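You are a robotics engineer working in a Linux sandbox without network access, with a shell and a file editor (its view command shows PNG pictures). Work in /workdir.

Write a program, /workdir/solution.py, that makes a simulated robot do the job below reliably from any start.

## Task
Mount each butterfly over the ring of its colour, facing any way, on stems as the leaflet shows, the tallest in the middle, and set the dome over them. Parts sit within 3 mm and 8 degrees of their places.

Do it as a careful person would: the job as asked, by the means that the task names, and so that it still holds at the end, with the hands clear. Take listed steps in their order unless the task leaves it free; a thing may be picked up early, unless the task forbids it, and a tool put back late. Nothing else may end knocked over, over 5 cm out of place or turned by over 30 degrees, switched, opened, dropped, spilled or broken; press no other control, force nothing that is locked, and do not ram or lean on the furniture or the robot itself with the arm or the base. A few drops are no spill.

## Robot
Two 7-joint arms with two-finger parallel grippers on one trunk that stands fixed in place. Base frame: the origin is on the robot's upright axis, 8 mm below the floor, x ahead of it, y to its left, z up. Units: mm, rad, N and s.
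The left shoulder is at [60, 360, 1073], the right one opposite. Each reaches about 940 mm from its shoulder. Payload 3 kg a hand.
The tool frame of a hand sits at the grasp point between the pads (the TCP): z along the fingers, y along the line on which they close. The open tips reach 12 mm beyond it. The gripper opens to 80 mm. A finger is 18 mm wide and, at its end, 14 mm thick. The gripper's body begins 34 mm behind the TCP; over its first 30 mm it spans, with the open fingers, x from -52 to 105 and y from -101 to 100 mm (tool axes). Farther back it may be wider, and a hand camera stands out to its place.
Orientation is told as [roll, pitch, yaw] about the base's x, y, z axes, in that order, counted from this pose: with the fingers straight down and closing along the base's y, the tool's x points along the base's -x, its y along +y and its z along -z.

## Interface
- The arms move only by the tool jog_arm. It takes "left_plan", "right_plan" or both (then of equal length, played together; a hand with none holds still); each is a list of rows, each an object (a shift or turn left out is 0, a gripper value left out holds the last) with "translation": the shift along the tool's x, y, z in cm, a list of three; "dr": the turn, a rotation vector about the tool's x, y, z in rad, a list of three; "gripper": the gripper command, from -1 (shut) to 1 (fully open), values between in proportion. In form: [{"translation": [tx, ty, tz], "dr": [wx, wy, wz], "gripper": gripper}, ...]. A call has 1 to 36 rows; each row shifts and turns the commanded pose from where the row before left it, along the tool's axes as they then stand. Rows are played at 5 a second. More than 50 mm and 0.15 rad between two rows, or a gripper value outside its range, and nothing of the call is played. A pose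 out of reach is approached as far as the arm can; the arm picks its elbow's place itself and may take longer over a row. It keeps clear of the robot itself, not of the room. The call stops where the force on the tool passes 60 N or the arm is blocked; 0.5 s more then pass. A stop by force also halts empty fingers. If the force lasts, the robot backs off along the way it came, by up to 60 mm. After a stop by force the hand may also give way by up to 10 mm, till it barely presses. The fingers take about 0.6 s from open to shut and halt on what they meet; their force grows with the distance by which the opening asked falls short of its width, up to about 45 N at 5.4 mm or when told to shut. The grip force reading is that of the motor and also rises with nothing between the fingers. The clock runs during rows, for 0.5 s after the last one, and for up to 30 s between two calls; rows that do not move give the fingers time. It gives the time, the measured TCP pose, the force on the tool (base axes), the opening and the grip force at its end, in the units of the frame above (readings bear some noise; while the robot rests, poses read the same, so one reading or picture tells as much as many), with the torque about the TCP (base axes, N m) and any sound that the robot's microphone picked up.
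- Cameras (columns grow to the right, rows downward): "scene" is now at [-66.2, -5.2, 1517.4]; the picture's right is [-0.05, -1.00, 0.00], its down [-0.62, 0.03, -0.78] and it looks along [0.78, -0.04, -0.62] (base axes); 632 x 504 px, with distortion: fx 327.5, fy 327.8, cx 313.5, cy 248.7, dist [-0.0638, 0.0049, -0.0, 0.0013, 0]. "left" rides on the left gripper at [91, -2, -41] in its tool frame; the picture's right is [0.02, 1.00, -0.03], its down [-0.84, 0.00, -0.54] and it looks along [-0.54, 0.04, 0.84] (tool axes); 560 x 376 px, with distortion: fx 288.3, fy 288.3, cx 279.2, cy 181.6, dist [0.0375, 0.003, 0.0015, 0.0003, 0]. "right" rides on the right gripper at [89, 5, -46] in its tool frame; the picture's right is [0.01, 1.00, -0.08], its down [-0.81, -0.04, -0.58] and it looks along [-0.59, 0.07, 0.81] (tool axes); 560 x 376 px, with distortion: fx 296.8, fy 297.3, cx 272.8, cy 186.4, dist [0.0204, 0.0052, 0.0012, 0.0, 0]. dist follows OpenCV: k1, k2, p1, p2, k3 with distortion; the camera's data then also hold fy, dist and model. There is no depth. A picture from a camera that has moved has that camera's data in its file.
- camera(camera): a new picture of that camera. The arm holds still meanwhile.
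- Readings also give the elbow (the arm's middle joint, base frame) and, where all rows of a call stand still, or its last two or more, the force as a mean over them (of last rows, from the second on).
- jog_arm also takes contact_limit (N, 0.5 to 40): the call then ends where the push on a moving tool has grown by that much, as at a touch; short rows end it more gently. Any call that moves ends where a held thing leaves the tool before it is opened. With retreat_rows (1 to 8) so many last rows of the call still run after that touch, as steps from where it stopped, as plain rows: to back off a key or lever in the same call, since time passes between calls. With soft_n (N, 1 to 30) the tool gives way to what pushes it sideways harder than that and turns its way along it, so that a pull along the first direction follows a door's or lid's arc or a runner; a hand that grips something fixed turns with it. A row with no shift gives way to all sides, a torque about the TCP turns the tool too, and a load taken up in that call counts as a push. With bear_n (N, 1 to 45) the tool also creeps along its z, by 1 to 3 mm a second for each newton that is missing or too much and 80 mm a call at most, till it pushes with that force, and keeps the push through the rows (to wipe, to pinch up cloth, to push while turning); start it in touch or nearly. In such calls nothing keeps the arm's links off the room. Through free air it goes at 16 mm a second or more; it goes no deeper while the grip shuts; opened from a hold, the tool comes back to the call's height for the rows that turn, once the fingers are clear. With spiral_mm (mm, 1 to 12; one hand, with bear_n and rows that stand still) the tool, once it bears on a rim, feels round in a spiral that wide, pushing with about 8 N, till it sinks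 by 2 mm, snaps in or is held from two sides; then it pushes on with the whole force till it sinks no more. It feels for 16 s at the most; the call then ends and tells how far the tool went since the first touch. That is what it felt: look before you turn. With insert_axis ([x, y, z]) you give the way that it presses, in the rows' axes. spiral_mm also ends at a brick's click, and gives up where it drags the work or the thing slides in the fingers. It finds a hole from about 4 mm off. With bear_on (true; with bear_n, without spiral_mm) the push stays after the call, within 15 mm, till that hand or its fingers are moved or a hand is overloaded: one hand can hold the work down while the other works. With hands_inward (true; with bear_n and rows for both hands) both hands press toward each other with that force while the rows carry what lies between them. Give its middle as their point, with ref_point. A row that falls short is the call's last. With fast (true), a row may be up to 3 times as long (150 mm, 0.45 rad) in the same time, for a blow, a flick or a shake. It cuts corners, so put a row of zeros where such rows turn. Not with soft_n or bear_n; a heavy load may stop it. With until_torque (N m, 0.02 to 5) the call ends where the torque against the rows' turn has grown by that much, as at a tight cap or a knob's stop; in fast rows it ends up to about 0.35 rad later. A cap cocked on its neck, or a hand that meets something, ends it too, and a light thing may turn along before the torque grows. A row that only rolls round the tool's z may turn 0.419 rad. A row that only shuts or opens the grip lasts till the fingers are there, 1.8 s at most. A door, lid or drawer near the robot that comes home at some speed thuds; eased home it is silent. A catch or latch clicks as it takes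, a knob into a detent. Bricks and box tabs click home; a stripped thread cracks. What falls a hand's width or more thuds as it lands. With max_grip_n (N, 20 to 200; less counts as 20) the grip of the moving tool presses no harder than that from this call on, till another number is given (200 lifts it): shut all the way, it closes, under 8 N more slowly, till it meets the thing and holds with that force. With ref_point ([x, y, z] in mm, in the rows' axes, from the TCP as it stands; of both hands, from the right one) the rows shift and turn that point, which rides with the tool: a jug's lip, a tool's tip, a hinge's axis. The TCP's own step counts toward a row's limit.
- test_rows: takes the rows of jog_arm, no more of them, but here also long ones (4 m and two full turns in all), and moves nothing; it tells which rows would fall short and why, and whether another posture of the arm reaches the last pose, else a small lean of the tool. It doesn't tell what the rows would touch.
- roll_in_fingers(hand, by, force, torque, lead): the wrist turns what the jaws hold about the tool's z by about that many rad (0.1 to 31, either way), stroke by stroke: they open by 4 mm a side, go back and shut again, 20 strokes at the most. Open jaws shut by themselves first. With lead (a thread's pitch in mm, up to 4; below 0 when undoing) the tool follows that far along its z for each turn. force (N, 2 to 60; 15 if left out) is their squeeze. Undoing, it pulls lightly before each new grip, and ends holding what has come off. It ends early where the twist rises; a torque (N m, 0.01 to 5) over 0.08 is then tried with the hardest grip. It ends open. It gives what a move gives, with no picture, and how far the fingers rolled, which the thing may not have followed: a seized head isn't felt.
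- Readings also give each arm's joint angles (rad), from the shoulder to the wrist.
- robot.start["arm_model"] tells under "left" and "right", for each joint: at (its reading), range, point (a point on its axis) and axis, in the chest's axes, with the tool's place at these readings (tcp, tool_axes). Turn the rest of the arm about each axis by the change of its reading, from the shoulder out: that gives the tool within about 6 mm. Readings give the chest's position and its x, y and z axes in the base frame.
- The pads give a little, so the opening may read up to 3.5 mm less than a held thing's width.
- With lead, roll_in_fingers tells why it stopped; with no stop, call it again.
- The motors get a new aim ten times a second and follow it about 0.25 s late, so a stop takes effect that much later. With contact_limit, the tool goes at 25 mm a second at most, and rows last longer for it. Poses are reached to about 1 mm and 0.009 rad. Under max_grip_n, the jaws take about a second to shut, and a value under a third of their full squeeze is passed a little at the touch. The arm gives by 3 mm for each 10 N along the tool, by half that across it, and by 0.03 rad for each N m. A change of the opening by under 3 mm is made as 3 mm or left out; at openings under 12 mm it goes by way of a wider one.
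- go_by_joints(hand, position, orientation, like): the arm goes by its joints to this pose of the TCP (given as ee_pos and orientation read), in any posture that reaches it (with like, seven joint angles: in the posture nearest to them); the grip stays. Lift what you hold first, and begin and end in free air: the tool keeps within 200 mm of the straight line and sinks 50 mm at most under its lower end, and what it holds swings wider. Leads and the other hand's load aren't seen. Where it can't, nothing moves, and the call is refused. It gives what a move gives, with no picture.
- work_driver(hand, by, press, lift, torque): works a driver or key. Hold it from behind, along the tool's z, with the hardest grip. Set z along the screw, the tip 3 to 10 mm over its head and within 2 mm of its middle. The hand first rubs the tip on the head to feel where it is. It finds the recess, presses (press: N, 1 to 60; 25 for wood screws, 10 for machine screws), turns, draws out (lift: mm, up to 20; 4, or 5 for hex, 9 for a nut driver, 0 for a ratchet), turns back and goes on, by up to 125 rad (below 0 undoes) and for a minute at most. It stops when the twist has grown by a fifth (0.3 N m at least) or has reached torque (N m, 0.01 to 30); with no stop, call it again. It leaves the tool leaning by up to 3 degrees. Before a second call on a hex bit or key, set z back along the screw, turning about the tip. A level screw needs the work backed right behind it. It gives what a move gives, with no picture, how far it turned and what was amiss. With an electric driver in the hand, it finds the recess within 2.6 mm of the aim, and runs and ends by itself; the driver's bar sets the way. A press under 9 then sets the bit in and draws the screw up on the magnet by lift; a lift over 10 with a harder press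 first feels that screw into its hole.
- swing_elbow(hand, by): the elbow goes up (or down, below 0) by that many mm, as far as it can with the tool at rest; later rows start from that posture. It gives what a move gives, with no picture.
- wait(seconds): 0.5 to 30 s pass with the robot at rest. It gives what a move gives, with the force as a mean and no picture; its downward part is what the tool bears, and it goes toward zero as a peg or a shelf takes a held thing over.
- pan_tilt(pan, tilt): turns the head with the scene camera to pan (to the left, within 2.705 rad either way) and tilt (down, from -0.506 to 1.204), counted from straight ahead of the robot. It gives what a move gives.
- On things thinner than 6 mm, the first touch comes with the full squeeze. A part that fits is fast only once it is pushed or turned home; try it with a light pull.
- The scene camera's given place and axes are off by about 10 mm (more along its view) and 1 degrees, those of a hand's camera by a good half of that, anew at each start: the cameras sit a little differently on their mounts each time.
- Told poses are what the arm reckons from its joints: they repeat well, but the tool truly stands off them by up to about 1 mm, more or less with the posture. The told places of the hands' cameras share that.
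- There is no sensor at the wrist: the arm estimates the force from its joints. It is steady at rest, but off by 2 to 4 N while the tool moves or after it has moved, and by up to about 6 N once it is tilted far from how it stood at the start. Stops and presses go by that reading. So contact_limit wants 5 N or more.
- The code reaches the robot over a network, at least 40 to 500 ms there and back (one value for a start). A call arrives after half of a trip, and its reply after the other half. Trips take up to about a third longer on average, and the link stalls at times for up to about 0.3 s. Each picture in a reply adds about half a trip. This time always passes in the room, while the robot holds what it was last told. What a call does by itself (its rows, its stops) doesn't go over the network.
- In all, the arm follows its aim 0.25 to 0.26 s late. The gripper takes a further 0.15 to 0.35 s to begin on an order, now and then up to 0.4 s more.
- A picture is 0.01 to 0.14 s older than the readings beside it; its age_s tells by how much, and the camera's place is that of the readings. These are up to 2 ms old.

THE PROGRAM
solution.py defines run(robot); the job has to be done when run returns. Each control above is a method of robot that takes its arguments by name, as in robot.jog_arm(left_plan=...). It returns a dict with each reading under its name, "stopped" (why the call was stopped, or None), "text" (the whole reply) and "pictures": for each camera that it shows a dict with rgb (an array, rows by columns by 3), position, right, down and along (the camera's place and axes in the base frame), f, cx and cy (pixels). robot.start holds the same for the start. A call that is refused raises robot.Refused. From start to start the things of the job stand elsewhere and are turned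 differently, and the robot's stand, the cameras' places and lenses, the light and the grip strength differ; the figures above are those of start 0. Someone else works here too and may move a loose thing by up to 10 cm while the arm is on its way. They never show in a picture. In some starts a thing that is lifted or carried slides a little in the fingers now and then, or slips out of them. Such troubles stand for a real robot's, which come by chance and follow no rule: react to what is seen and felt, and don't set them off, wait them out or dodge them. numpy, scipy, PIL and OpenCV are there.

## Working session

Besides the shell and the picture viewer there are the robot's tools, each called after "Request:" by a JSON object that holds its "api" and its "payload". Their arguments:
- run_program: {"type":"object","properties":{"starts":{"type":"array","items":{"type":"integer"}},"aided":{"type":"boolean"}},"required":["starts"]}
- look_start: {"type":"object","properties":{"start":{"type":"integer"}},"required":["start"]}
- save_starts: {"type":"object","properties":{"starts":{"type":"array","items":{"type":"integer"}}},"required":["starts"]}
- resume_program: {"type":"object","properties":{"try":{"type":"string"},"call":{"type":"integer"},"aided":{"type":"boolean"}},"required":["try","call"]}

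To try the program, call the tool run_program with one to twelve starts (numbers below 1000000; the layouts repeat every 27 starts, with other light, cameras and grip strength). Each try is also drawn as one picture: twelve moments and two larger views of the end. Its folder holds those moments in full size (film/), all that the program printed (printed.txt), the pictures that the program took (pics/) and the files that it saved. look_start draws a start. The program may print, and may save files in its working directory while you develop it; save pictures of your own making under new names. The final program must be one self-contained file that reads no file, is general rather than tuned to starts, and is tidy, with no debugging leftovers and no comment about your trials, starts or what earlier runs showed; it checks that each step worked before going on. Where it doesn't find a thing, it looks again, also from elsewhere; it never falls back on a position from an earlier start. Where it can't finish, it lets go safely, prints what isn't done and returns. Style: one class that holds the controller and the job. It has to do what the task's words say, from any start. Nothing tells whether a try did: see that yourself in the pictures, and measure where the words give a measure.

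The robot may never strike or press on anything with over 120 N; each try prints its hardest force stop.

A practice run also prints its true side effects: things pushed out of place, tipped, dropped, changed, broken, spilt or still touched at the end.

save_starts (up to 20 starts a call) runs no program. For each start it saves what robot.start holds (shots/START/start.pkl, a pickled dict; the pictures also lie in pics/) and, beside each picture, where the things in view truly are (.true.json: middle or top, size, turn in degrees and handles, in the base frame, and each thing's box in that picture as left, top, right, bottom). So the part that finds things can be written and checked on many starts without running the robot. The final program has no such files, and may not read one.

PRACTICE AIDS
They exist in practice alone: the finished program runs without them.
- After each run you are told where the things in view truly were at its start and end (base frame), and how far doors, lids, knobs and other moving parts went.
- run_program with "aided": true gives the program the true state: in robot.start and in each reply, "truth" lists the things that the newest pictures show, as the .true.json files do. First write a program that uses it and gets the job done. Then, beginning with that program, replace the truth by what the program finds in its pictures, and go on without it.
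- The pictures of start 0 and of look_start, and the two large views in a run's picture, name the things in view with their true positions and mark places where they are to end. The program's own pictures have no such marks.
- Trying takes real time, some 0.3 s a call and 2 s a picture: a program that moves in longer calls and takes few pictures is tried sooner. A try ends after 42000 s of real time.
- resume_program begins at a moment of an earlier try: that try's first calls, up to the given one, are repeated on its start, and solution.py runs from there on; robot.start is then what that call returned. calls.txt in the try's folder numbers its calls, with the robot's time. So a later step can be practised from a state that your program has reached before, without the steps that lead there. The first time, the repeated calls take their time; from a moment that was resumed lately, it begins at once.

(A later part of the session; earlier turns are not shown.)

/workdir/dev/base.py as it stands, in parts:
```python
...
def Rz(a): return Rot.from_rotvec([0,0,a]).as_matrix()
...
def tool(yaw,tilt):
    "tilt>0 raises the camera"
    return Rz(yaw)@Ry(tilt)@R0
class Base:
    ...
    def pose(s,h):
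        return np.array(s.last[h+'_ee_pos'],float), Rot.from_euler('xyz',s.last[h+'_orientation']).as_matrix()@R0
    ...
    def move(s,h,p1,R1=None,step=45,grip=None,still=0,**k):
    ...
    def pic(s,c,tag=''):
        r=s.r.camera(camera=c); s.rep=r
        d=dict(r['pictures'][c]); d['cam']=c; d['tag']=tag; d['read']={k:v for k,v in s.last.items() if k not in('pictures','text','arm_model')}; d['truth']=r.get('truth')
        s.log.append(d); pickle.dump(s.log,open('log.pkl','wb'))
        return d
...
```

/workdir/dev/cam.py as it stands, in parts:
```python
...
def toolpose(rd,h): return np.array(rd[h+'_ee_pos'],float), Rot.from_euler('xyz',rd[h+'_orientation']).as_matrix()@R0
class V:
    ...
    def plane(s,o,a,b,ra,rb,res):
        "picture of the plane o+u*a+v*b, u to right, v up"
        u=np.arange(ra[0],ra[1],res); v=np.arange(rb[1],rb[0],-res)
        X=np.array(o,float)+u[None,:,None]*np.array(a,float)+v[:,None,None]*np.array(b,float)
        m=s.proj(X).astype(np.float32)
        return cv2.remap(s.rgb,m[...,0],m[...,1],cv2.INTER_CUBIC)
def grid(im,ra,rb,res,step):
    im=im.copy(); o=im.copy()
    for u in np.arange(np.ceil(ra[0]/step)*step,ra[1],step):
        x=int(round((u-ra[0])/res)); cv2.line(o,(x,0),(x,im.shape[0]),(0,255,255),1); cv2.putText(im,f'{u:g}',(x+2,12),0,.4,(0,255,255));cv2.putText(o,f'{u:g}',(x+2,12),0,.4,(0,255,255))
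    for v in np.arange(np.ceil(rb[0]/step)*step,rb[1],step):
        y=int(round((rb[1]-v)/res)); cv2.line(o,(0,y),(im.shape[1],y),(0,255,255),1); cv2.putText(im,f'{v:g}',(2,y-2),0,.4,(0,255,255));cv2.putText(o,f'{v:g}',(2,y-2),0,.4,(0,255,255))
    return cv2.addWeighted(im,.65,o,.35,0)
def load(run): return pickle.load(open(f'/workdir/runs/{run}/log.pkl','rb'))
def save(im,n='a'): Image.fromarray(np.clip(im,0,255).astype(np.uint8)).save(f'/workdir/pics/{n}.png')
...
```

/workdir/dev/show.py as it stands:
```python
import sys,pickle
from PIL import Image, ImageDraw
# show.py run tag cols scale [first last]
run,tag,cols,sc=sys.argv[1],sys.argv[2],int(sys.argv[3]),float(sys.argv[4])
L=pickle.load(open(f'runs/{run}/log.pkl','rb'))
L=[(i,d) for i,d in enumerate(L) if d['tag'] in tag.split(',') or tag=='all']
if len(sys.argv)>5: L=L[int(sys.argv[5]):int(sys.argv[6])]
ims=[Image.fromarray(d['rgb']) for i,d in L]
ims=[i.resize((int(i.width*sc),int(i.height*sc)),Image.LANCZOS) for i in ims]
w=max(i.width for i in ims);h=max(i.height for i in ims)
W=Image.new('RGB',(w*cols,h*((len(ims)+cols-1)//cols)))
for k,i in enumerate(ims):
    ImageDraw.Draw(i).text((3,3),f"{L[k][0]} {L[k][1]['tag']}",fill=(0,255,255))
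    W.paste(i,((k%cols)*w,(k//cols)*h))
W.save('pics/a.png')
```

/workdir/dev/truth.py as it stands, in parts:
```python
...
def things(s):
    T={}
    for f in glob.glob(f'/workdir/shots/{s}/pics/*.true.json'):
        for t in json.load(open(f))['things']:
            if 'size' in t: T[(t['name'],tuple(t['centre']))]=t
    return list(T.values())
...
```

Request:
{"api": "run_program", "payload": {"starts": [21], "aided": true}}

```text
start 21: the program ran to its end; ended at 149 s after 105 calls; force stops 0; side effects: none; picture: runs/009_start21/film.png
truly, at the start (base frame, mm): tall brass stem middle [744.0, -243.0, 882.0], turned 173.0 degrees; enamel butterfly middle [590.0, -60.0, 860.0], turned -95.0 degrees; medium brass stem middle [737.0, -56.0, 873.0], turned 11.0 degrees; enamel butterfly middle [590.0, 17.0, 860.0], turned -98.0 degrees; short brass stem middle [535.0, -186.0, 848.0], turned -91.0 degrees; enamel butterfly middle [664.0, -177.0, 860.0], turned -104.0 degrees; medium brass stem middle [737.0, -98.0, 873.0], turned 133.0 degrees; enamel butterfly middle [663.0, -21.0, 860.0], turned -77.0 degrees; short brass stem middle [766.0, -13.0, 859.0], turned 31.0 degrees; enamel butterfly middle [591.0, -216.0, 860.0], turned -87.0 degrees; medium brass stem middle [737.0, -140.0, 873.0], turned 103.0 degrees; enamel butterfly middle [664.0, -99.0, 860.0], turned -81.0 degrees; short brass stem middle [773.0, -142.0, 848.0], turned -11.0 degrees; enamel butterfly middle [591.0, -139.0, 860.0], turned -83.0 degrees; display dome middle [662.0, 421.0, 912.0], turned -174.0 degrees; butterfly plinth middle [658.0, 165.0, 852.0], turned -90.0 degrees
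truly, at the end (base frame, mm): tall brass stem middle [744.0, -243.0, 882.0], turned 173.0 degrees; enamel butterfly middle [590.0, -60.0, 860.0], turned -95.0 degrees; medium brass stem middle [658.0, 165.0, 880.0], turned 9.0 degrees; enamel butterfly middle [658.0, 165.0, 913.0], turned -98.0 degrees; short brass stem middle [535.0, -186.0, 848.0], turned -91.0 degrees; enamel butterfly middle [664.0, -176.0, 860.0], turned -104.0 degrees; medium brass stem middle [737.0, -97.0, 873.0], turned 133.0 degrees; enamel butterfly middle [663.0, -21.0, 860.0], turned -77.0 degrees; short brass stem middle [766.0, -13.0, 859.0], turned 31.0 degrees; enamel butterfly middle [591.0, -215.0, 860.0], turned -87.0 degrees; medium brass stem middle [737.0, -139.0, 873.0], turned 103.0 degrees; enamel butterfly middle [664.0, -98.0, 860.0], turned -81.0 degrees; short brass stem middle [773.0, -142.0, 848.0], turned -11.0 degrees; enamel butterfly middle [591.0, -138.0, 860.0], turned -83.0 degrees; display dome middle [662.0, 422.0, 912.0], turned -174.0 degrees; butterfly plinth middle [658.0, 165.0, 852.0], turned -89.0 degrees
2  3  0] None F [0.6, 0.4, 1.2] t 106.1
l [657.4 166.5 922. ] err [-0.2 -0.6  2.1] [0 3 0] None F [0.0, 1.1, 5.6] t 107.8
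l [657.4 166.5 920. ] err [ 0.2 -0.7  4. ] [-1 -9 -1] None F [-1.7, -0.5, 11.8] t 109.5
    []
OFF (0, 1.6)
l [657.4 167.3 938. ] err [-0.5  0.9 -7.1] [7 3 0] None F [-0.7, -0.9, 0.8] t 111.0
l [657.4 167.3 931. ] err [-0.4  0.1  0.8] [-1  2 -1] None F [-1.3, -0.2, 0.4] t 112.2
l [657.4 167.3 928. ] err [0.3 0.1 0.3] [-1  2 -1] None F [-1.3, 1.3, 1.0] t 113.7
l [657.4 167.3 925. ] err [ 0.5  0.2 -0.4] [-1  2 -1] None F [-2.2, 0.6, 1.0] t 115.2
l [657.4 167.3 922. ] err [ 0.  -0.7  2.3] [-1 -9  8] None F [-1.4, 0.8, 5.1] t 116.7
l [657.4 167.3 920. ] err [ 0.7 -0.8  4.1] [-3 -2 -2] None F [-2.8, 1.7, 12.7] t 118.3
    []
OFF (0, 2.6)
l [657.4 168.3 938. ] err [-0.7  0.5 -6.3] [ 3  9 -2] None F [-0.7, 2.0, 1.1] t 119.9
l [657.4 168.3 931. ] err [-0.4  0.6  0. ] [-4 -4 -1] None F [-0.7, 0.3, 1.4] t 121.1
l [657.4 168.3 928. ] err [-0.1 -0.6 -0.4] [ 5 -3 -3] None F [-0.6, 1.5, 0.4] t 122.6
l [657.4 168.3 925. ] err [ 0.2  0.2 -0.1] [-2  2  5] None F [0.9, 1.3, 1.3] t 124.2
l [657.4 168.3 922. ] err [ 0.6 -0.5  2.5] [-3  0  5] None F [0.3, 0.1, 4.7] t 125.6
l [657.4 168.3 920. ] err [ 0.4 -0.7  4.1] [ 2 -5 -5] None F [-0.1, -2.5, 11.5] t 127.3
    []
OFF (1.6, 0)
l [659.  165.7 938. ] err [-1.1  1.  -6.6] [ 5  1 -6] None F [-0.9, 1.0, 1.1] t 128.8
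l [659.  165.7 931. ] err [0.1 0.2 0.2] [-3  0  3] None F [-1.2, 1.9, 1.4] t 130.1
l [659.  165.7 928. ] err [ 0.1  0.6 -0.2] [-3  0  3] None F [-1.8, 0.7, 2.2] t 131.5
l [659.  165.7 925. ] err [ 0.3 -0.7  0.2] [-3  0  3] None F [-2.4, 1.5, 1.3] t 133.0
l [659.  165.7 922. ] err [ 0.4 -0.1  2.2] [ 5  1 -6] None F [-4.0, 2.4, 6.0] t 134.5
l [659.  165.7 920. ] err [ 0.5 -0.2  4.1] [0 0 3] None F [-3.6, 1.5, 12.5] t 136.2
    []
OFF (0, 0)
l [657.4 165.7 938. ] err [-0.9  0.2 -6.6] [-1  4  3] None F [-1.4, 0.9, -0.1] t 137.7
l [657.4 165.7 931. ] err [0.  0.3 0.3] [-1 -6 -6] None F [-1.3, 1.5, 1.3] t 139.2
l [657.4 165.7 928. ] err [ 0.1  0.4 -0.5] [-2  2  3] None F [-0.5, 0.4, 0.5] t 140.7
l [657.4 165.7 925. ] err [0.1 0.  0.3] [-2  2  3] None F [-1.3, 1.0, -0.2] t 142.2
l [657.4 165.7 922. ] err [ 0.8 -0.2  1.8] [ 7 -1 -6] None F [-1.8, 0.9, 5.3] t 143.7
l [657.4 165.7 920. ] err [ 0.5 -0.4  3.6] [ 1 -7  3] None F [-0.8, 0.7, 13.1] t 145.2
    []
grip 44 43.7 0.0 [657.4, 165.5, 923.6] [-0.3, 0.5, 1.9] None 146.9
l [657.4 165.7 980. ] err [-0.7  0.4 -5.4] [-2  2  3] None F [0.9, 1.0, 1.4] t 148.6
```

```bash
cd /workdir; R=$(ls runs | tail -1); cat runs/$R/printed.txt | sed 's/  */ /g; s/None //' | head -75; python3 dev/show.py $R grasp 4 0.75
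```

```text
l [736.7 -55. 960. ] err [-0.1 0.1 0.5] [ 4 3 -3] F [0.6, 0.3, 1.0] t 1.8
l [736.7 -55. 890. ] err [ 1.1 0. -0.4] [ 1 2 -1] F [0.0, 1.6, 1.8] t 4.3
grip 0 10.2 28.8 [737.7, -54.9, 889.8] [-0.6, 0.7, 3.0] 5.8
l [736.7 -55. 893. ] err [-0.5 -0.2 -0.4] [ 2 -7 0] F [0.2, -0.8, 1.2] t 8.0
l [736.7 -55. 960. ] err [ 0.4 -0.2 0.2] [0 0 1] F [1.0, -0.2, 1.0] t 10.2
l [657.4 165.7 960. ] err [-0.6 0.6 0.7] [0 0 1] F [0.1, 1.3, -0.1] t 12.7
OFF (0, 0)
l [657.4 165.7 916. ] err [-0.2 0.2 -0.1] [0 0 1] F [-2.3, 0.6, 1.8] t 14.8
l [657.4 165.7 910. ] err [0. 0.2 0.5] [-2 1 1] F [-1.1, 1.1, 1.1] t 16.8
l [657.4 165.7 907. ] err [ 0.2 0.1 -0.5] [-2 1 1] F [-1.5, 1.3, 0.3] t 18.5
l [657.4 165.7 903. ] err [ 0.3 0.2 -0.3] [9 2 1] F [-1.5, 1.4, 1.8] t 20.0
l [657.4 165.7 900. ] err [-0.2 -1. 0.7] [ 0 -1 1] F [-0.2, 2.0, 2.1] t 21.4
l [657.4 165.7 898. ] err [-0.2 0.1 -0.5] [0 0 1] F [-1.2, 0.9, 1.2] t 22.9
l [657.4 165.7 896. ] err [-0.1 0.1 1.5] [0 0 1] F [-1.1, 1.0, 3.5] t 24.2
OFF (0, 0.8)
l [657.4 166.5 916. ] err [ 0.4 0.7 -1.6] [ 0 0 -8] F [-0.2, 1.1, 1.5] t 25.7
l [657.4 166.5 910. ] err [-0.6 -0.6 0.1] [0 1 0] F [-1.3, 2.7, 2.9] t 27.4
l [657.4 166.5 907. ] err [ 0.1 0.1 -0.1] [-1 2 0] F [-2.3, 1.4, 2.6] t 28.9
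l [657.4 166.5 903. ] err [ 0.1 0.1 -0.1] [0 1 0] F [-1.5, 0.4, 0.1] t 30.4
l [657.4 166.5 900. ] err [ 0.2 -0.1 0.7] [0 1 0] F [-1.7, 1.1, 0.7] t 31.9
l [657.4 166.5 898. ] err [ 0.2 -0.1 -0.1] [0 1 0] F [-1.1, 0.0, 0.3] t 33.4
l [657.4 166.5 896. ] err [-0.5 -0.3 1.5] [ 1 -8 2] F [-1.6, 1.5, 4.4] t 34.6
OFF (0, 1.6)
l [657.4 167.3 916. ] err [-0.4 -0.1 -2.1] [-1 2 1] F [-1.6, 1.3, 1.0] t 36.2
l [657.4 167.3 910. ] err [0.8 0. 0.2] [-1 2 1] F [-1.0, 1.7, 0.4] t 37.6
l [657.4 167.3 907. ] err [-0.3 -0.5 0.1] [-3 1 0] F [-0.2, -2.3, 0.7] t 39.1
l [657.4 167.3 903. ] err [-0.4 -0.3 0.6] [-4 -1 2] F [-0.3, -3.1, 1.3] t 41.0
l [657.4 167.3 900. ] err [ 0.6 0.1 -0.2] [0 0 1] F [-1.9, -4.2, 2.0] t 42.5
l [657.4 167.3 898. ] err [ 0.3 0. -0.1] [0 0 1] F [-1.7, -4.1, 2.6] t 43.8
l [657.4 167.3 896. ] err [-0.2 0. 1.5] [ 1 -2 1] F [-0.8, -3.6, 5.1] t 45.1
OFF (0, 2.6)
l [657.4 168.3 916. ] err [-0.1 1.2 -2.1] [ 9 2 -7] F [-2.1, 1.8, 0.8] t 46.5
l [657.4 168.3 910. ] err [ 0.2 -0.8 0.7] [0 0 1] F [-1.0, -0.2, 1.6] t 48.3
l [657.4 168.3 907. ] err [ 0.1 -0.5 -0.4] [-6 0 0] F [0.5, -2.9, 1.3] t 49.7
l [657.4 168.3 903. ] err [-0.1 -0.7 0.1] [-2 0 -1] F [-0.3, -3.0, 1.6] t 51.2
l [657.4 168.3 900. ] err [-0.2 -0.7 0.6] [-3 -2 -3] F [-0.4, -4.5, 2.8] t 52.7
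l [657.4 168.3 898. ] err [ 0.1 -0.2 0.3] [-1 -3 4] F [-1.1, -5.6, 2.4] t 54.1
l [657.4 168.3 896. ] err [0.1 0. 1.6] [-1 7 4] F [-3.5, -5.9, 4.9] t 55.6
OFF (1.6, 0)
l [659. 165.7 916. ] err [ 0. 2.7 -2.6] [ 9 -2 -4] F [-0.6, 0.9, 1.4] t 57.1
l [659. 165.7 910. ] err [-0.1 -0.5 0.8] [ 0 -1 -4] F [-0.6, 1.2, 3.4] t 58.8
l [659. 165.7 907. ] err [ 0.2 -0.1 3.8] [-2 -4 4] F [-2.4, 1.2, 8.9] t 60.3
l [659. 165.7 903. ] err [ 0.5 -0.3 7.6] [-2 -5 6] stopped in row 5 (left hand): the force on the tool changed by as much as was asked; the commanded pose now lies on the row's line, as far along as the tool got F [-0.2, 2.5, 2.3] t 62.0
 ["stopped in row 5 (left hand): the force on the tool changed by as much as was asked; the commanded pose now lies on the row's line, as far along as the tool got"]
OFF (0, 0)
l [657.4 165.7 916. ] err [ 0.1 0.4 -0.1] [-2 4 -4] F [-1.0, 0.0, 2.6] t 63.3
l [657.4 165.7 910. ] err [ 0.3 0. -0.2] [ 0 -6 6] F [-1.2, 1.0, 2.3] t 65.3
l [657.4 165.7 907. ] err [0.2 0.3 0.3] [-1 3 -3] F [0.9, 0.8, 1.9] t 66.8
l [657.4 165.7 903. ] err [-0.2 -0.1 -0.3] [-2 3 -4] F [-0.1, -1.7, 2.6] t 68.5
l [657.4 165.7 900. ] err [ 0.4 0. -0.3] [ 9 -5 4] F [-0.2, -0.7, 1.4] t 70.0
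l [657.4 165.7 898. ] err [-0.5 -0.4 0.4] [-4 -1 0] F [-0.5, -0.6, 1.2] t 71.3
l [657.4 165.7 896. ] err [-0.3 -0.2 1.4] [-3 -2 1] F [-0.5, -0.7, 2.8] t 72.8
grip 25 24.5 0.1 [657.2, 165.8, 895.5] [-0.8, -0.4, 0.6] 74.5
l [657.4 165.7 960. ] err [0.5 0.7 1.1] [-5 5 -1] F [-0.5, 0.1, 1.7] t 76.4
l [590. 18.2 960. ] err [-0.1 0.1 -0.6] [-2 0 -2] F [-0.2, 0.6, 1.8] t 79.6
l [590. 18.2 869. ] err [0.4 0.1 0.2] [-2 0 1] F [-0.7, 0.5, 1.9] t 82.6
grip 0 31.6 19.3 [590.3, 18.3, 869.2] [-0.4, 0.5, 1.8] 84.3
l [590. 18.2 869. ] err [0.3 0.1 0.2] [-2 0 1] F [-0.4, 0.4, 1.8] t 85.6
31.6 19.4
l [590. 18.2 872. ] err [-0.6 -0.3 -0.9] [7 1 1] F [-0.9, 0.8, 3.4] t 87.6
l [590. 18.2 960. ] err [0.1 0.1 0.4] [-4 -1 1] F [-0.3, -0.1, 2.6] t 89.7
l [657.4 165.7 960. ] err [0.2 0.7 0.4] [ 4 -6 1] F [0.2, 0.2, 1.1] t 91.6
OFF (0, 0)
l [657.4 165.7 938. ] err [-0.2 -0.5 -0.1] [-3 0 -1] F [0.9, -0.3, 0.2] t 93.3
l [657.4 165.7 931. ] err [ 0.1 -0.5 0.3] [-3 0 -1] F [0.6, 1.1, 0.8] t 95.4
l [657.4 165.7 928. ] err [ 0. -0.1 -0.1] [4 2 0] F [0.5, 1.4, 1.8] t 96.9
l [657.4 165.7 925. ] err [ 0.1 -0.2 0.5] [4 2 0] F [-0.2, 1.5, 0.8] t 98.4
l [657.4 165.7 922. ] err [-0.6 -0.4 2.1] [-4 -1 0] F [-1.0, 0.5, 8.7] t 99.9
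 []
OFF (0, 0.8)
l [657.4 166.5 938. ] err [ 0. 0.3 -3. ] [-4 1 0] F [-1.0, 0.4, 0.4] t 101.4
l [657.4 166.5 931. ] err [-0.1 0.5 0.3] [ 4 1 -1] F [-1.1, -0.2, 1.0] t 103.1
l [657.4 166.5 928. ] err [ 0.5 -0.6 0.1] [-1 -6 0] F [-0.1, 0.2, 1.4] t 104.6
l [657.4 166.5 925. ] err [0. 0.8 0.5] [-2 3 0] F [0.6, 0.4, 1.2] t 106.1
l [657.4 166.5 922. ] err [-0.2 -0.6 2.1] [0 3 0] F [0.0, 1.1, 5.6] t 107.8
```

View /workdir/pics/a.png

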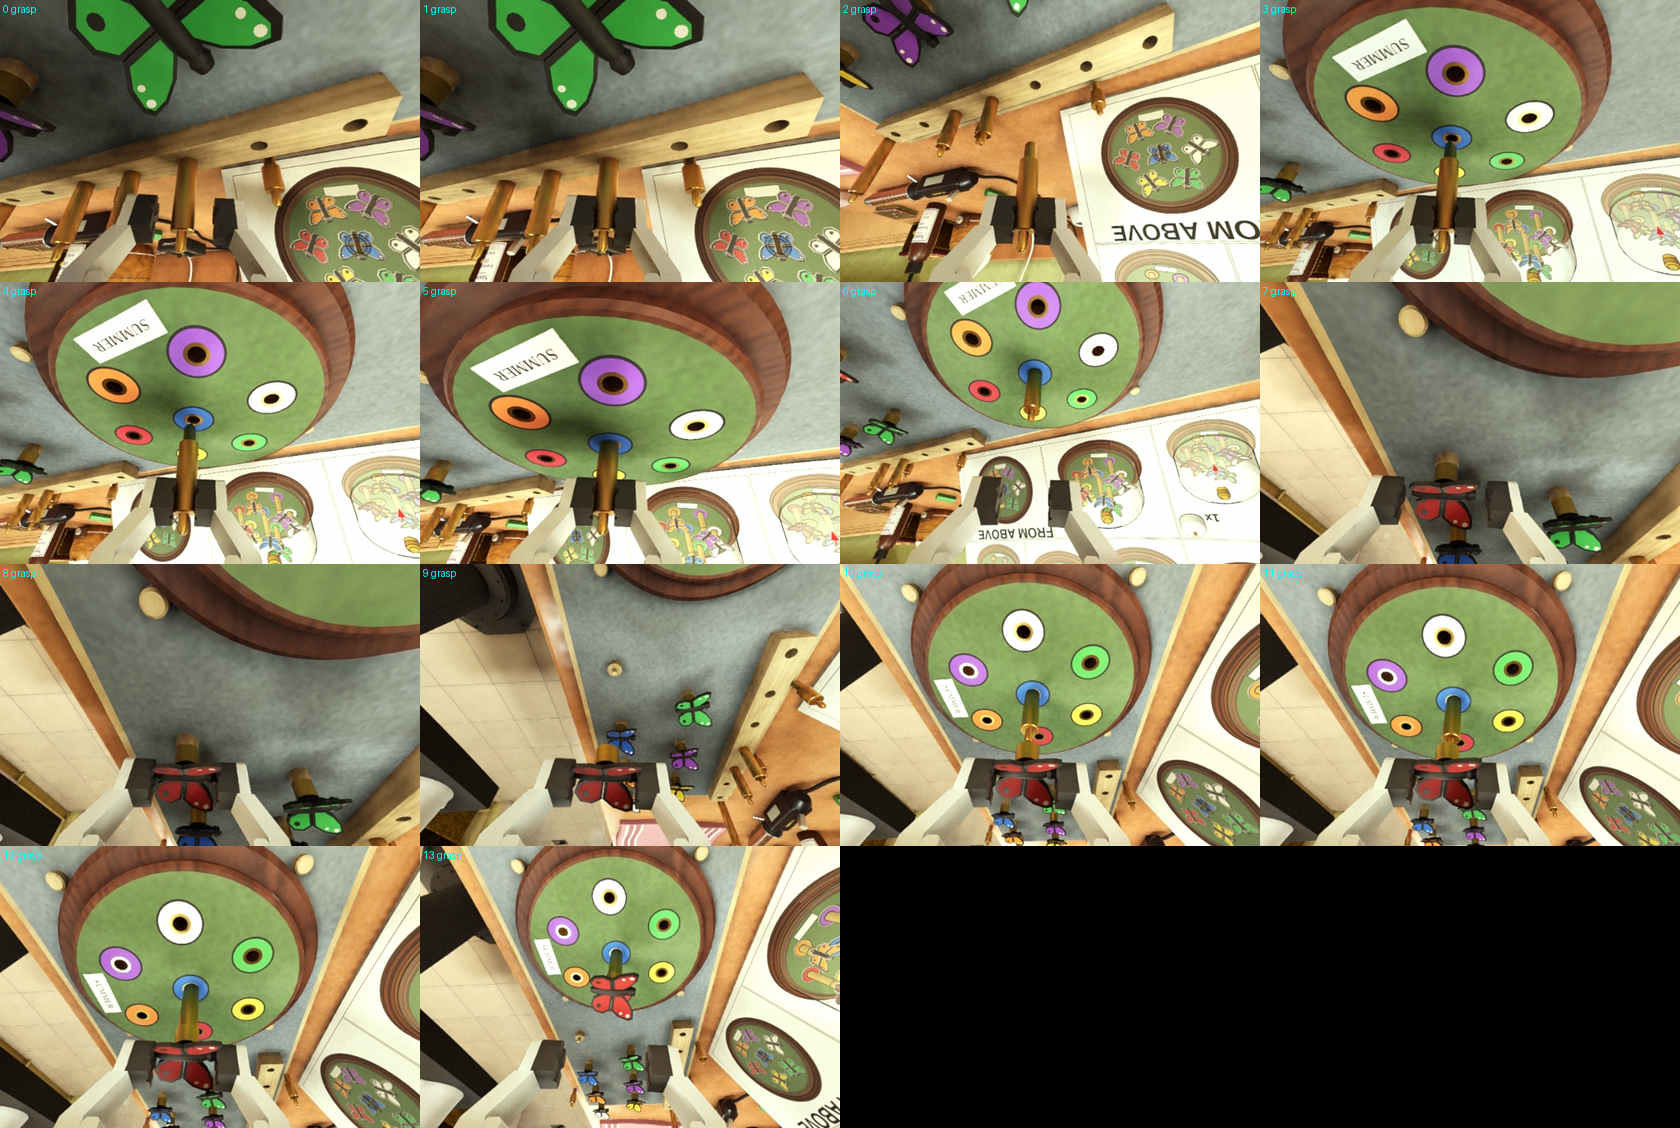

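```bash
cd /workdir/dev; cat > t2.py <<'E'
from cam import *
from scipy.optimize import minimize
L=load('008_start21')
C=np.array([-1.88,-1.53,-3.76,-9.33e-3,14.51e-3,-0.52e-3])
Vs=[V(L[i],C) for i in (1,2,3,4,5,7)]
s=.99
def wing(v,q,side,ra,rb,res):
    x,y,z,a,k=q; f=np.array([np.cos(a),np.sin(a),0]); l=np.array([-np.sin(a),np.cos(a),0])
    return v.plane([x,y,z],s*(side*l+[0,0,k]),s*f,ra,rb,res)
q=np.array([589.7,18.2,862,-.14,.42])
ra,rb=(3,24),(-17,17)
ref=wing(Vs[2],q,1,ra,rb,.25).astype(float); m=cv2.dilate(((ref[...,0]>150)).astype(np.uint8),np.ones((7,7)))>0
def cost(y):
    qq=q+y*[1,1,1,.05,.05]
    A=np.array([wing(v,qq,sd,ra,rb,.25).astype(float)[m][:,:2].ravel() for v in Vs for sd in (1,-1)])
    A=(A-A.mean(1)[:,None])/A.std(1)[:,None]; return A.var(0).mean()
r=minimize(cost,np.zeros(5),method='Powell'); q=q+r.x*[1,1,1,.05,.05]; print(q,r.fun)
ra,rb=(0,26),(-19,19)
im=np.mean([wing(v,q,sd,ra,rb,.04) for v in Vs[1:4] for sd in (1,-1)],0).astype(np.uint8)
L9=load('009_start21'); v=V(L9[2],C); p,R=toolpose(L9[2]['read'],'left')
im2=grid(v.plane(p,R[:,1],[0,0,1],(-20,20),(-55,21),.08),(-20,20),(-55,21),.08,5)
v=V(L9[9],C); p,R=toolpose(L9[9]['read'],'left')
im3=grid(v.plane(p,R[:,1],[0,0,1],(-25,25),(-45,31),.08),(-25,25),(-45,31),.08,5)
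save(np.hstack([grid(im,ra,rb,.04,2),im2,im3]))
E
python3 t2.py
```

```text
[ 5.89834715e+02  1.83735372e+01  8.62923221e+02 -1.30358485e-01
  3.79577311e-01] 0.051930315751108874
```

View /workdir/pics/a.png

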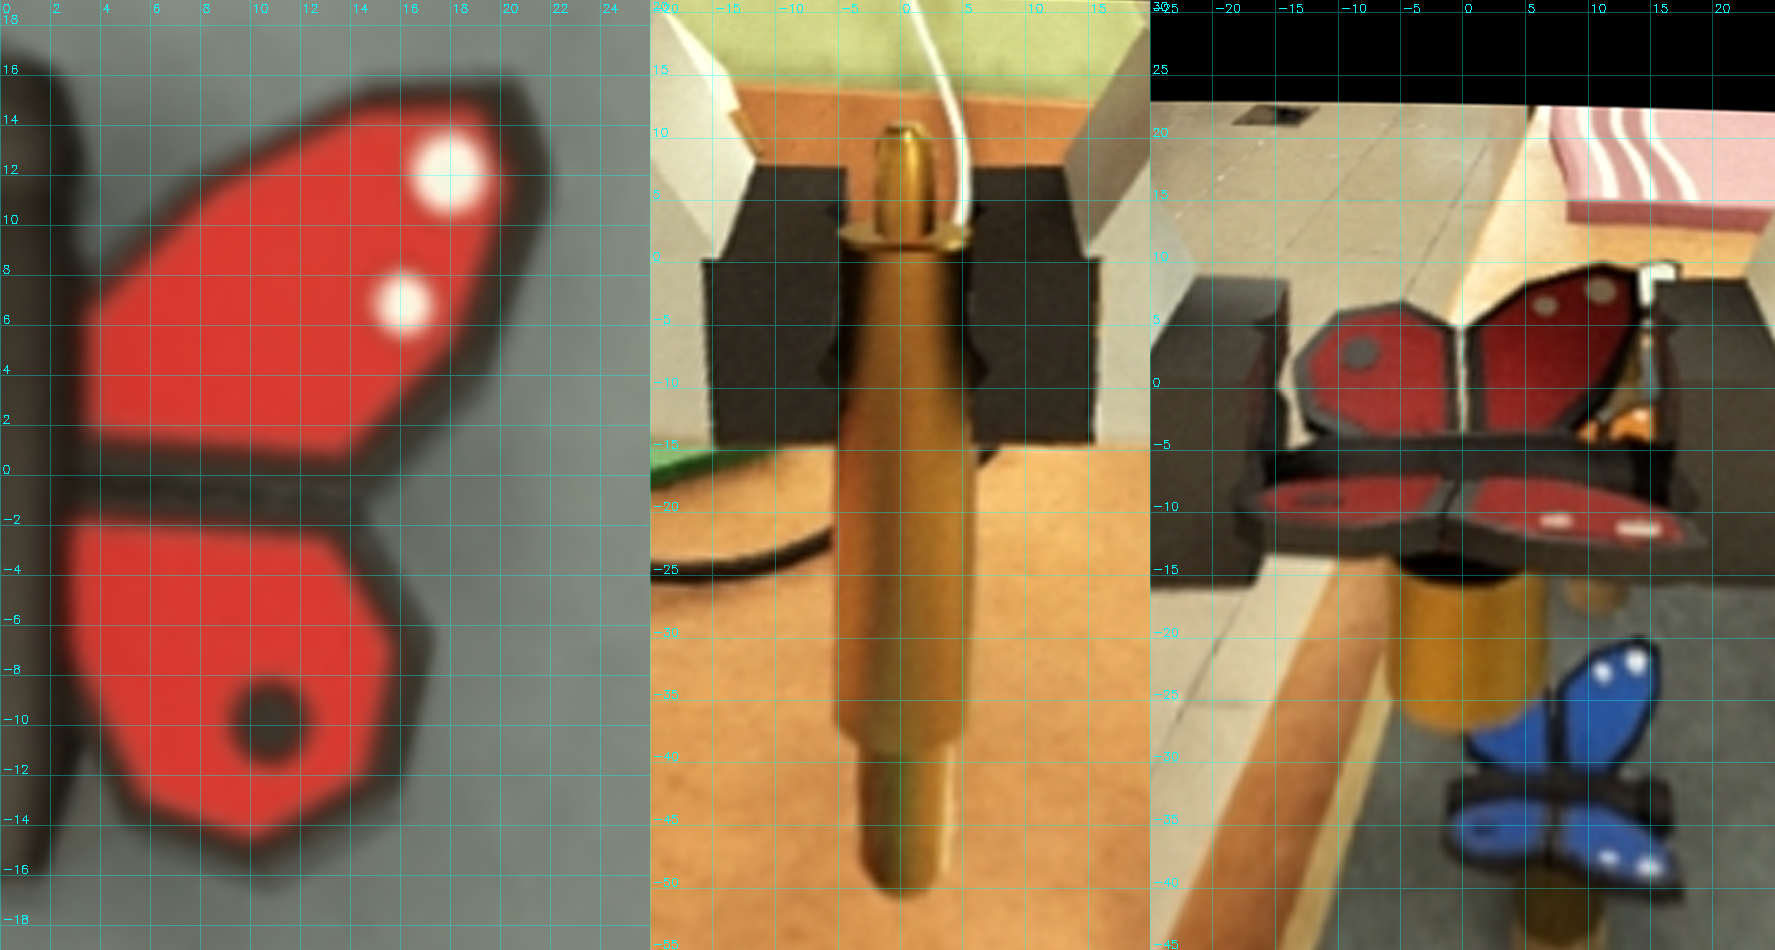

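```bash
cd /workdir/dev; cat > t3.py <<'E'
from cam import *
from truth import things
import time,glob
def feat(rgb):
    f=rgb.astype(np.float32); s=f.sum(-1)+60
    return np.stack([np.clip(4*(2*f[...,1]-f[...,0]-f[...,2])/s,-.6,1),np.clip(4*(f[...,1]-f[...,0])/s,-.6,.3),np.log(f.max(-1)+30)*.8],-1)
def template(a,res):
    g=np.arange(-93,93.1,res/3); X,Y=np.meshgrid(g,g,indexing='ij'); r=np.hypot(X,Y)
    im=np.zeros(r.shape+(3,),np.float32)+(75,40,30); im[r<76.5]=(100,135,70)
    for c in [0]+[50*np.exp(1j*(a+np.radians(30+60*k))) for k in range(6)]:
        d=abs(X+1j*Y-c); im[d<13]=(205,190,180); im[d<5]=(40,30,20)
    im=cv2.GaussianBlur(im,(0,0),2)[::3,::3]; m=r[::3,::3]<90
    t=feat(im); t-=t[m].mean(0); t[~m]=0
    return t/np.linalg.norm(t),m.astype(np.float32)
T=[template(a,3) for a in np.radians(np.arange(-30,30,10))]
def find(v):
    best=(-1,)
    for z in range(700,1001,50):
        F=feat(v.plane([0,0,z],[0,1,0],[-1,0,0],(-800,800),(-1200,-300),3))
        m=T[0][1]; n=m.sum()
        var=cv2.filter2D((F**2).sum(-1),-1,m)-(cv2.filter2D(F,-1,m)**2).sum(-1)/n
        h=len(m)//2; sd=np.sqrt(np.maximum(var,0)+.05*n)[h:-h,h:-h]
        for k,(t,m) in enumerate(T):
            S=cv2.matchTemplate(F,t,cv2.TM_CCORR)/sd
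            i,j=np.unravel_index(S.argmax(),S.shape)
            if S[i,j]>best[0]:
                S2=S.copy(); S2[max(i-15,0):i+15,max(j-15,0):j+15]=0
                best=(S[i,j],S2.max(),300+3*(i+h),-800+3*(j+h),z,k*10-30)
    return best
for s in range(1,28):
    P=[t for t in things(s) if 'plinth' in t['name']]
    v=V(pickle.load(open(f'../shots/{s}/start.pkl','rb'))['pictures']['scene'])
    import json
    if not any('plinth' in t['name'] for t in json.load(open(f'../shots/{s}/pics/000_scene.true.json'))['things']): continue
    t=time.time(); b=find(v); print(s,np.round(b,2).tolist(),P[0]['centre'],P[0]['yaw']+90,round(time.time()-t,1))
E
python3 t3.py
```

```text
1 [0.67, 0.28, 813.0, 139.0, 850.0, -10.0] [817.0, 149.0, 843.0] -10.0 0.8
3 [0.66, 0.3, 708.0, 10.0, 900.0, -10.0] [751.0, 15.0, 843.0] -7.0 0.7
4 [0.66, 0.26, 750.0, 142.0, 850.0, 0.0] [745.0, 157.0, 845.0] 0.0 0.7
5 [0.63, 0.26, 807.0, 46.0, 850.0, -10.0] [791.0, 50.0, 839.0] -12.0 0.7
6 [0.67, 0.24, 708.0, 133.0, 850.0, 0.0] [694.0, 124.0, 834.0] -4.0 0.7
7 [0.66, 0.28, 675.0, 445.0, 800.0, 10.0] [665.0, 430.0, 836.0] 13.0 0.7
9 [0.69, 0.29, 705.0, 109.0, 900.0, -10.0] [730.0, 110.0, 850.0] -9.0 0.7
10 [0.66, 0.26, 648.0, 388.0, 900.0, 20.0] [689.0, 415.0, 846.0] 13.0 0.7
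11 [0.62, 0.25, 726.0, 133.0, 850.0, -10.0] [722.0, 137.0, 847.0] -6.0 0.7
12 [0.66, 0.27, 684.0, 436.0, 850.0, 20.0] [673.0, 426.0, 849.0] 15.0 0.8
13 [0.67, 0.32, 681.0, 82.0, 900.0, 0.0] [719.0, 98.0, 838.0] -3.0 0.8
14 [0.69, 0.28, 798.0, 13.0, 850.0, -10.0] [797.0, 9.0, 842.0] -14.0 0.8
15 [0.68, 0.28, 642.0, 187.0, 850.0, 0.0] [665.0, 183.0, 836.0] 3.0 0.8
16 [0.67, 0.29, 747.0, 31.0, 850.0, -10.0] [771.0, 25.0, 837.0] -8.0 0.8
17 [0.68, 0.28, 729.0, -53.0, 850.0, -10.0] [719.0, -58.0, 840.0] -14.0 0.8
19 [0.64, 0.26, 675.0, 79.0, 850.0, -10.0] [692.0, 69.0, 838.0] -11.0 0.8
20 [0.69, 0.31, 648.0, 310.0, 900.0, 0.0] [673.0, 299.0, 850.0] 1.0 0.8
21 [0.68, 0.29, 681.0, 184.0, 850.0, 0.0] [658.0, 165.0, 852.0] 0.0 0.8
22 [0.68, 0.26, 681.0, -2.0, 900.0, -10.0] [706.0, -6.0, 852.0] -14.0 0.8
23 [0.65, 0.29, 825.0, 25.0, 800.0, -10.0] [791.0, 27.0, 835.0] -10.0 0.8
24 [0.69, 0.27, 741.0, 151.0, 850.0, -10.0] [739.0, 166.0, 843.0] -9.0 0.8
26 [0.67, 0.32, 681.0, 253.0, 850.0, 10.0] [652.0, 242.0, 851.0] 10.0 0.8
27 [0.64, 0.28, 849.0, 55.0, 850.0, -10.0] [816.0, 40.0, 851.0] -11.0 0.8
```

```bash
cd /workdir; cat > solution.py <<'E'
import sys; sys.path.insert(0,'/workdir/dev')
from base import *
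def run(robot):
    b=Base(robot); b.v=False
    t0=time.time()
    rows={}
    for h,y in (('left',600),('right',-600)):
        p,R=b.pose(h); rows[h]=b.rows(h,p,R,np.array([400,y,1180.]),tool(0,0))
    n=max(map(len,rows.values()))
    b.last=robot.jog_arm(**{h+'_plan':r+[{}]*(n-len(r)) for h,r in rows.items()})
    d=b.pic('scene','scene')
    T=[t for t in d['truth'] if 'plinth' in t['name']][0]
    P=np.array(T['centre']); P[2]=T['foot_top_z'][0]; a=np.radians(T['yaw']+90)
    def view(h,rel,head,dip,dist,tag):
        tg=P+Rz(a)@np.array(rel,float); yaw=a+head
        c=tg-dist*np.array([np.cos(yaw)*np.cos(dip),np.sin(yaw)*np.cos(dip),-np.sin(dip)])
        R=tool(yaw,dip-0.98-0.1)
        b.move(h,c-R@np.array([88,0,-44.]),R,still=1); b.pic(h,tag)
    view('left',(0,0,20),-0.1,0.85,400,'high')
    view('left',(0,290,60),0.1,0.95,330,'high')
    view('left',(0,250,60),-0.9,0.95,330,'high')
    b.move('left',[400,600,1180],tool(0,0))
    view('right',(30,-200,0),0.6,0.75,270,'stem')
    view('right',(30,-150,0),0,0.7,270,'stem')
    view('right',(30,-360,0),0,0.7,270,'stem')
    view('right',(30,-330,0),-0.6,0.75,270,'stem')
    print(round(time.time()-t0),b.last['clock'])
E
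```

```text
(no output)
```

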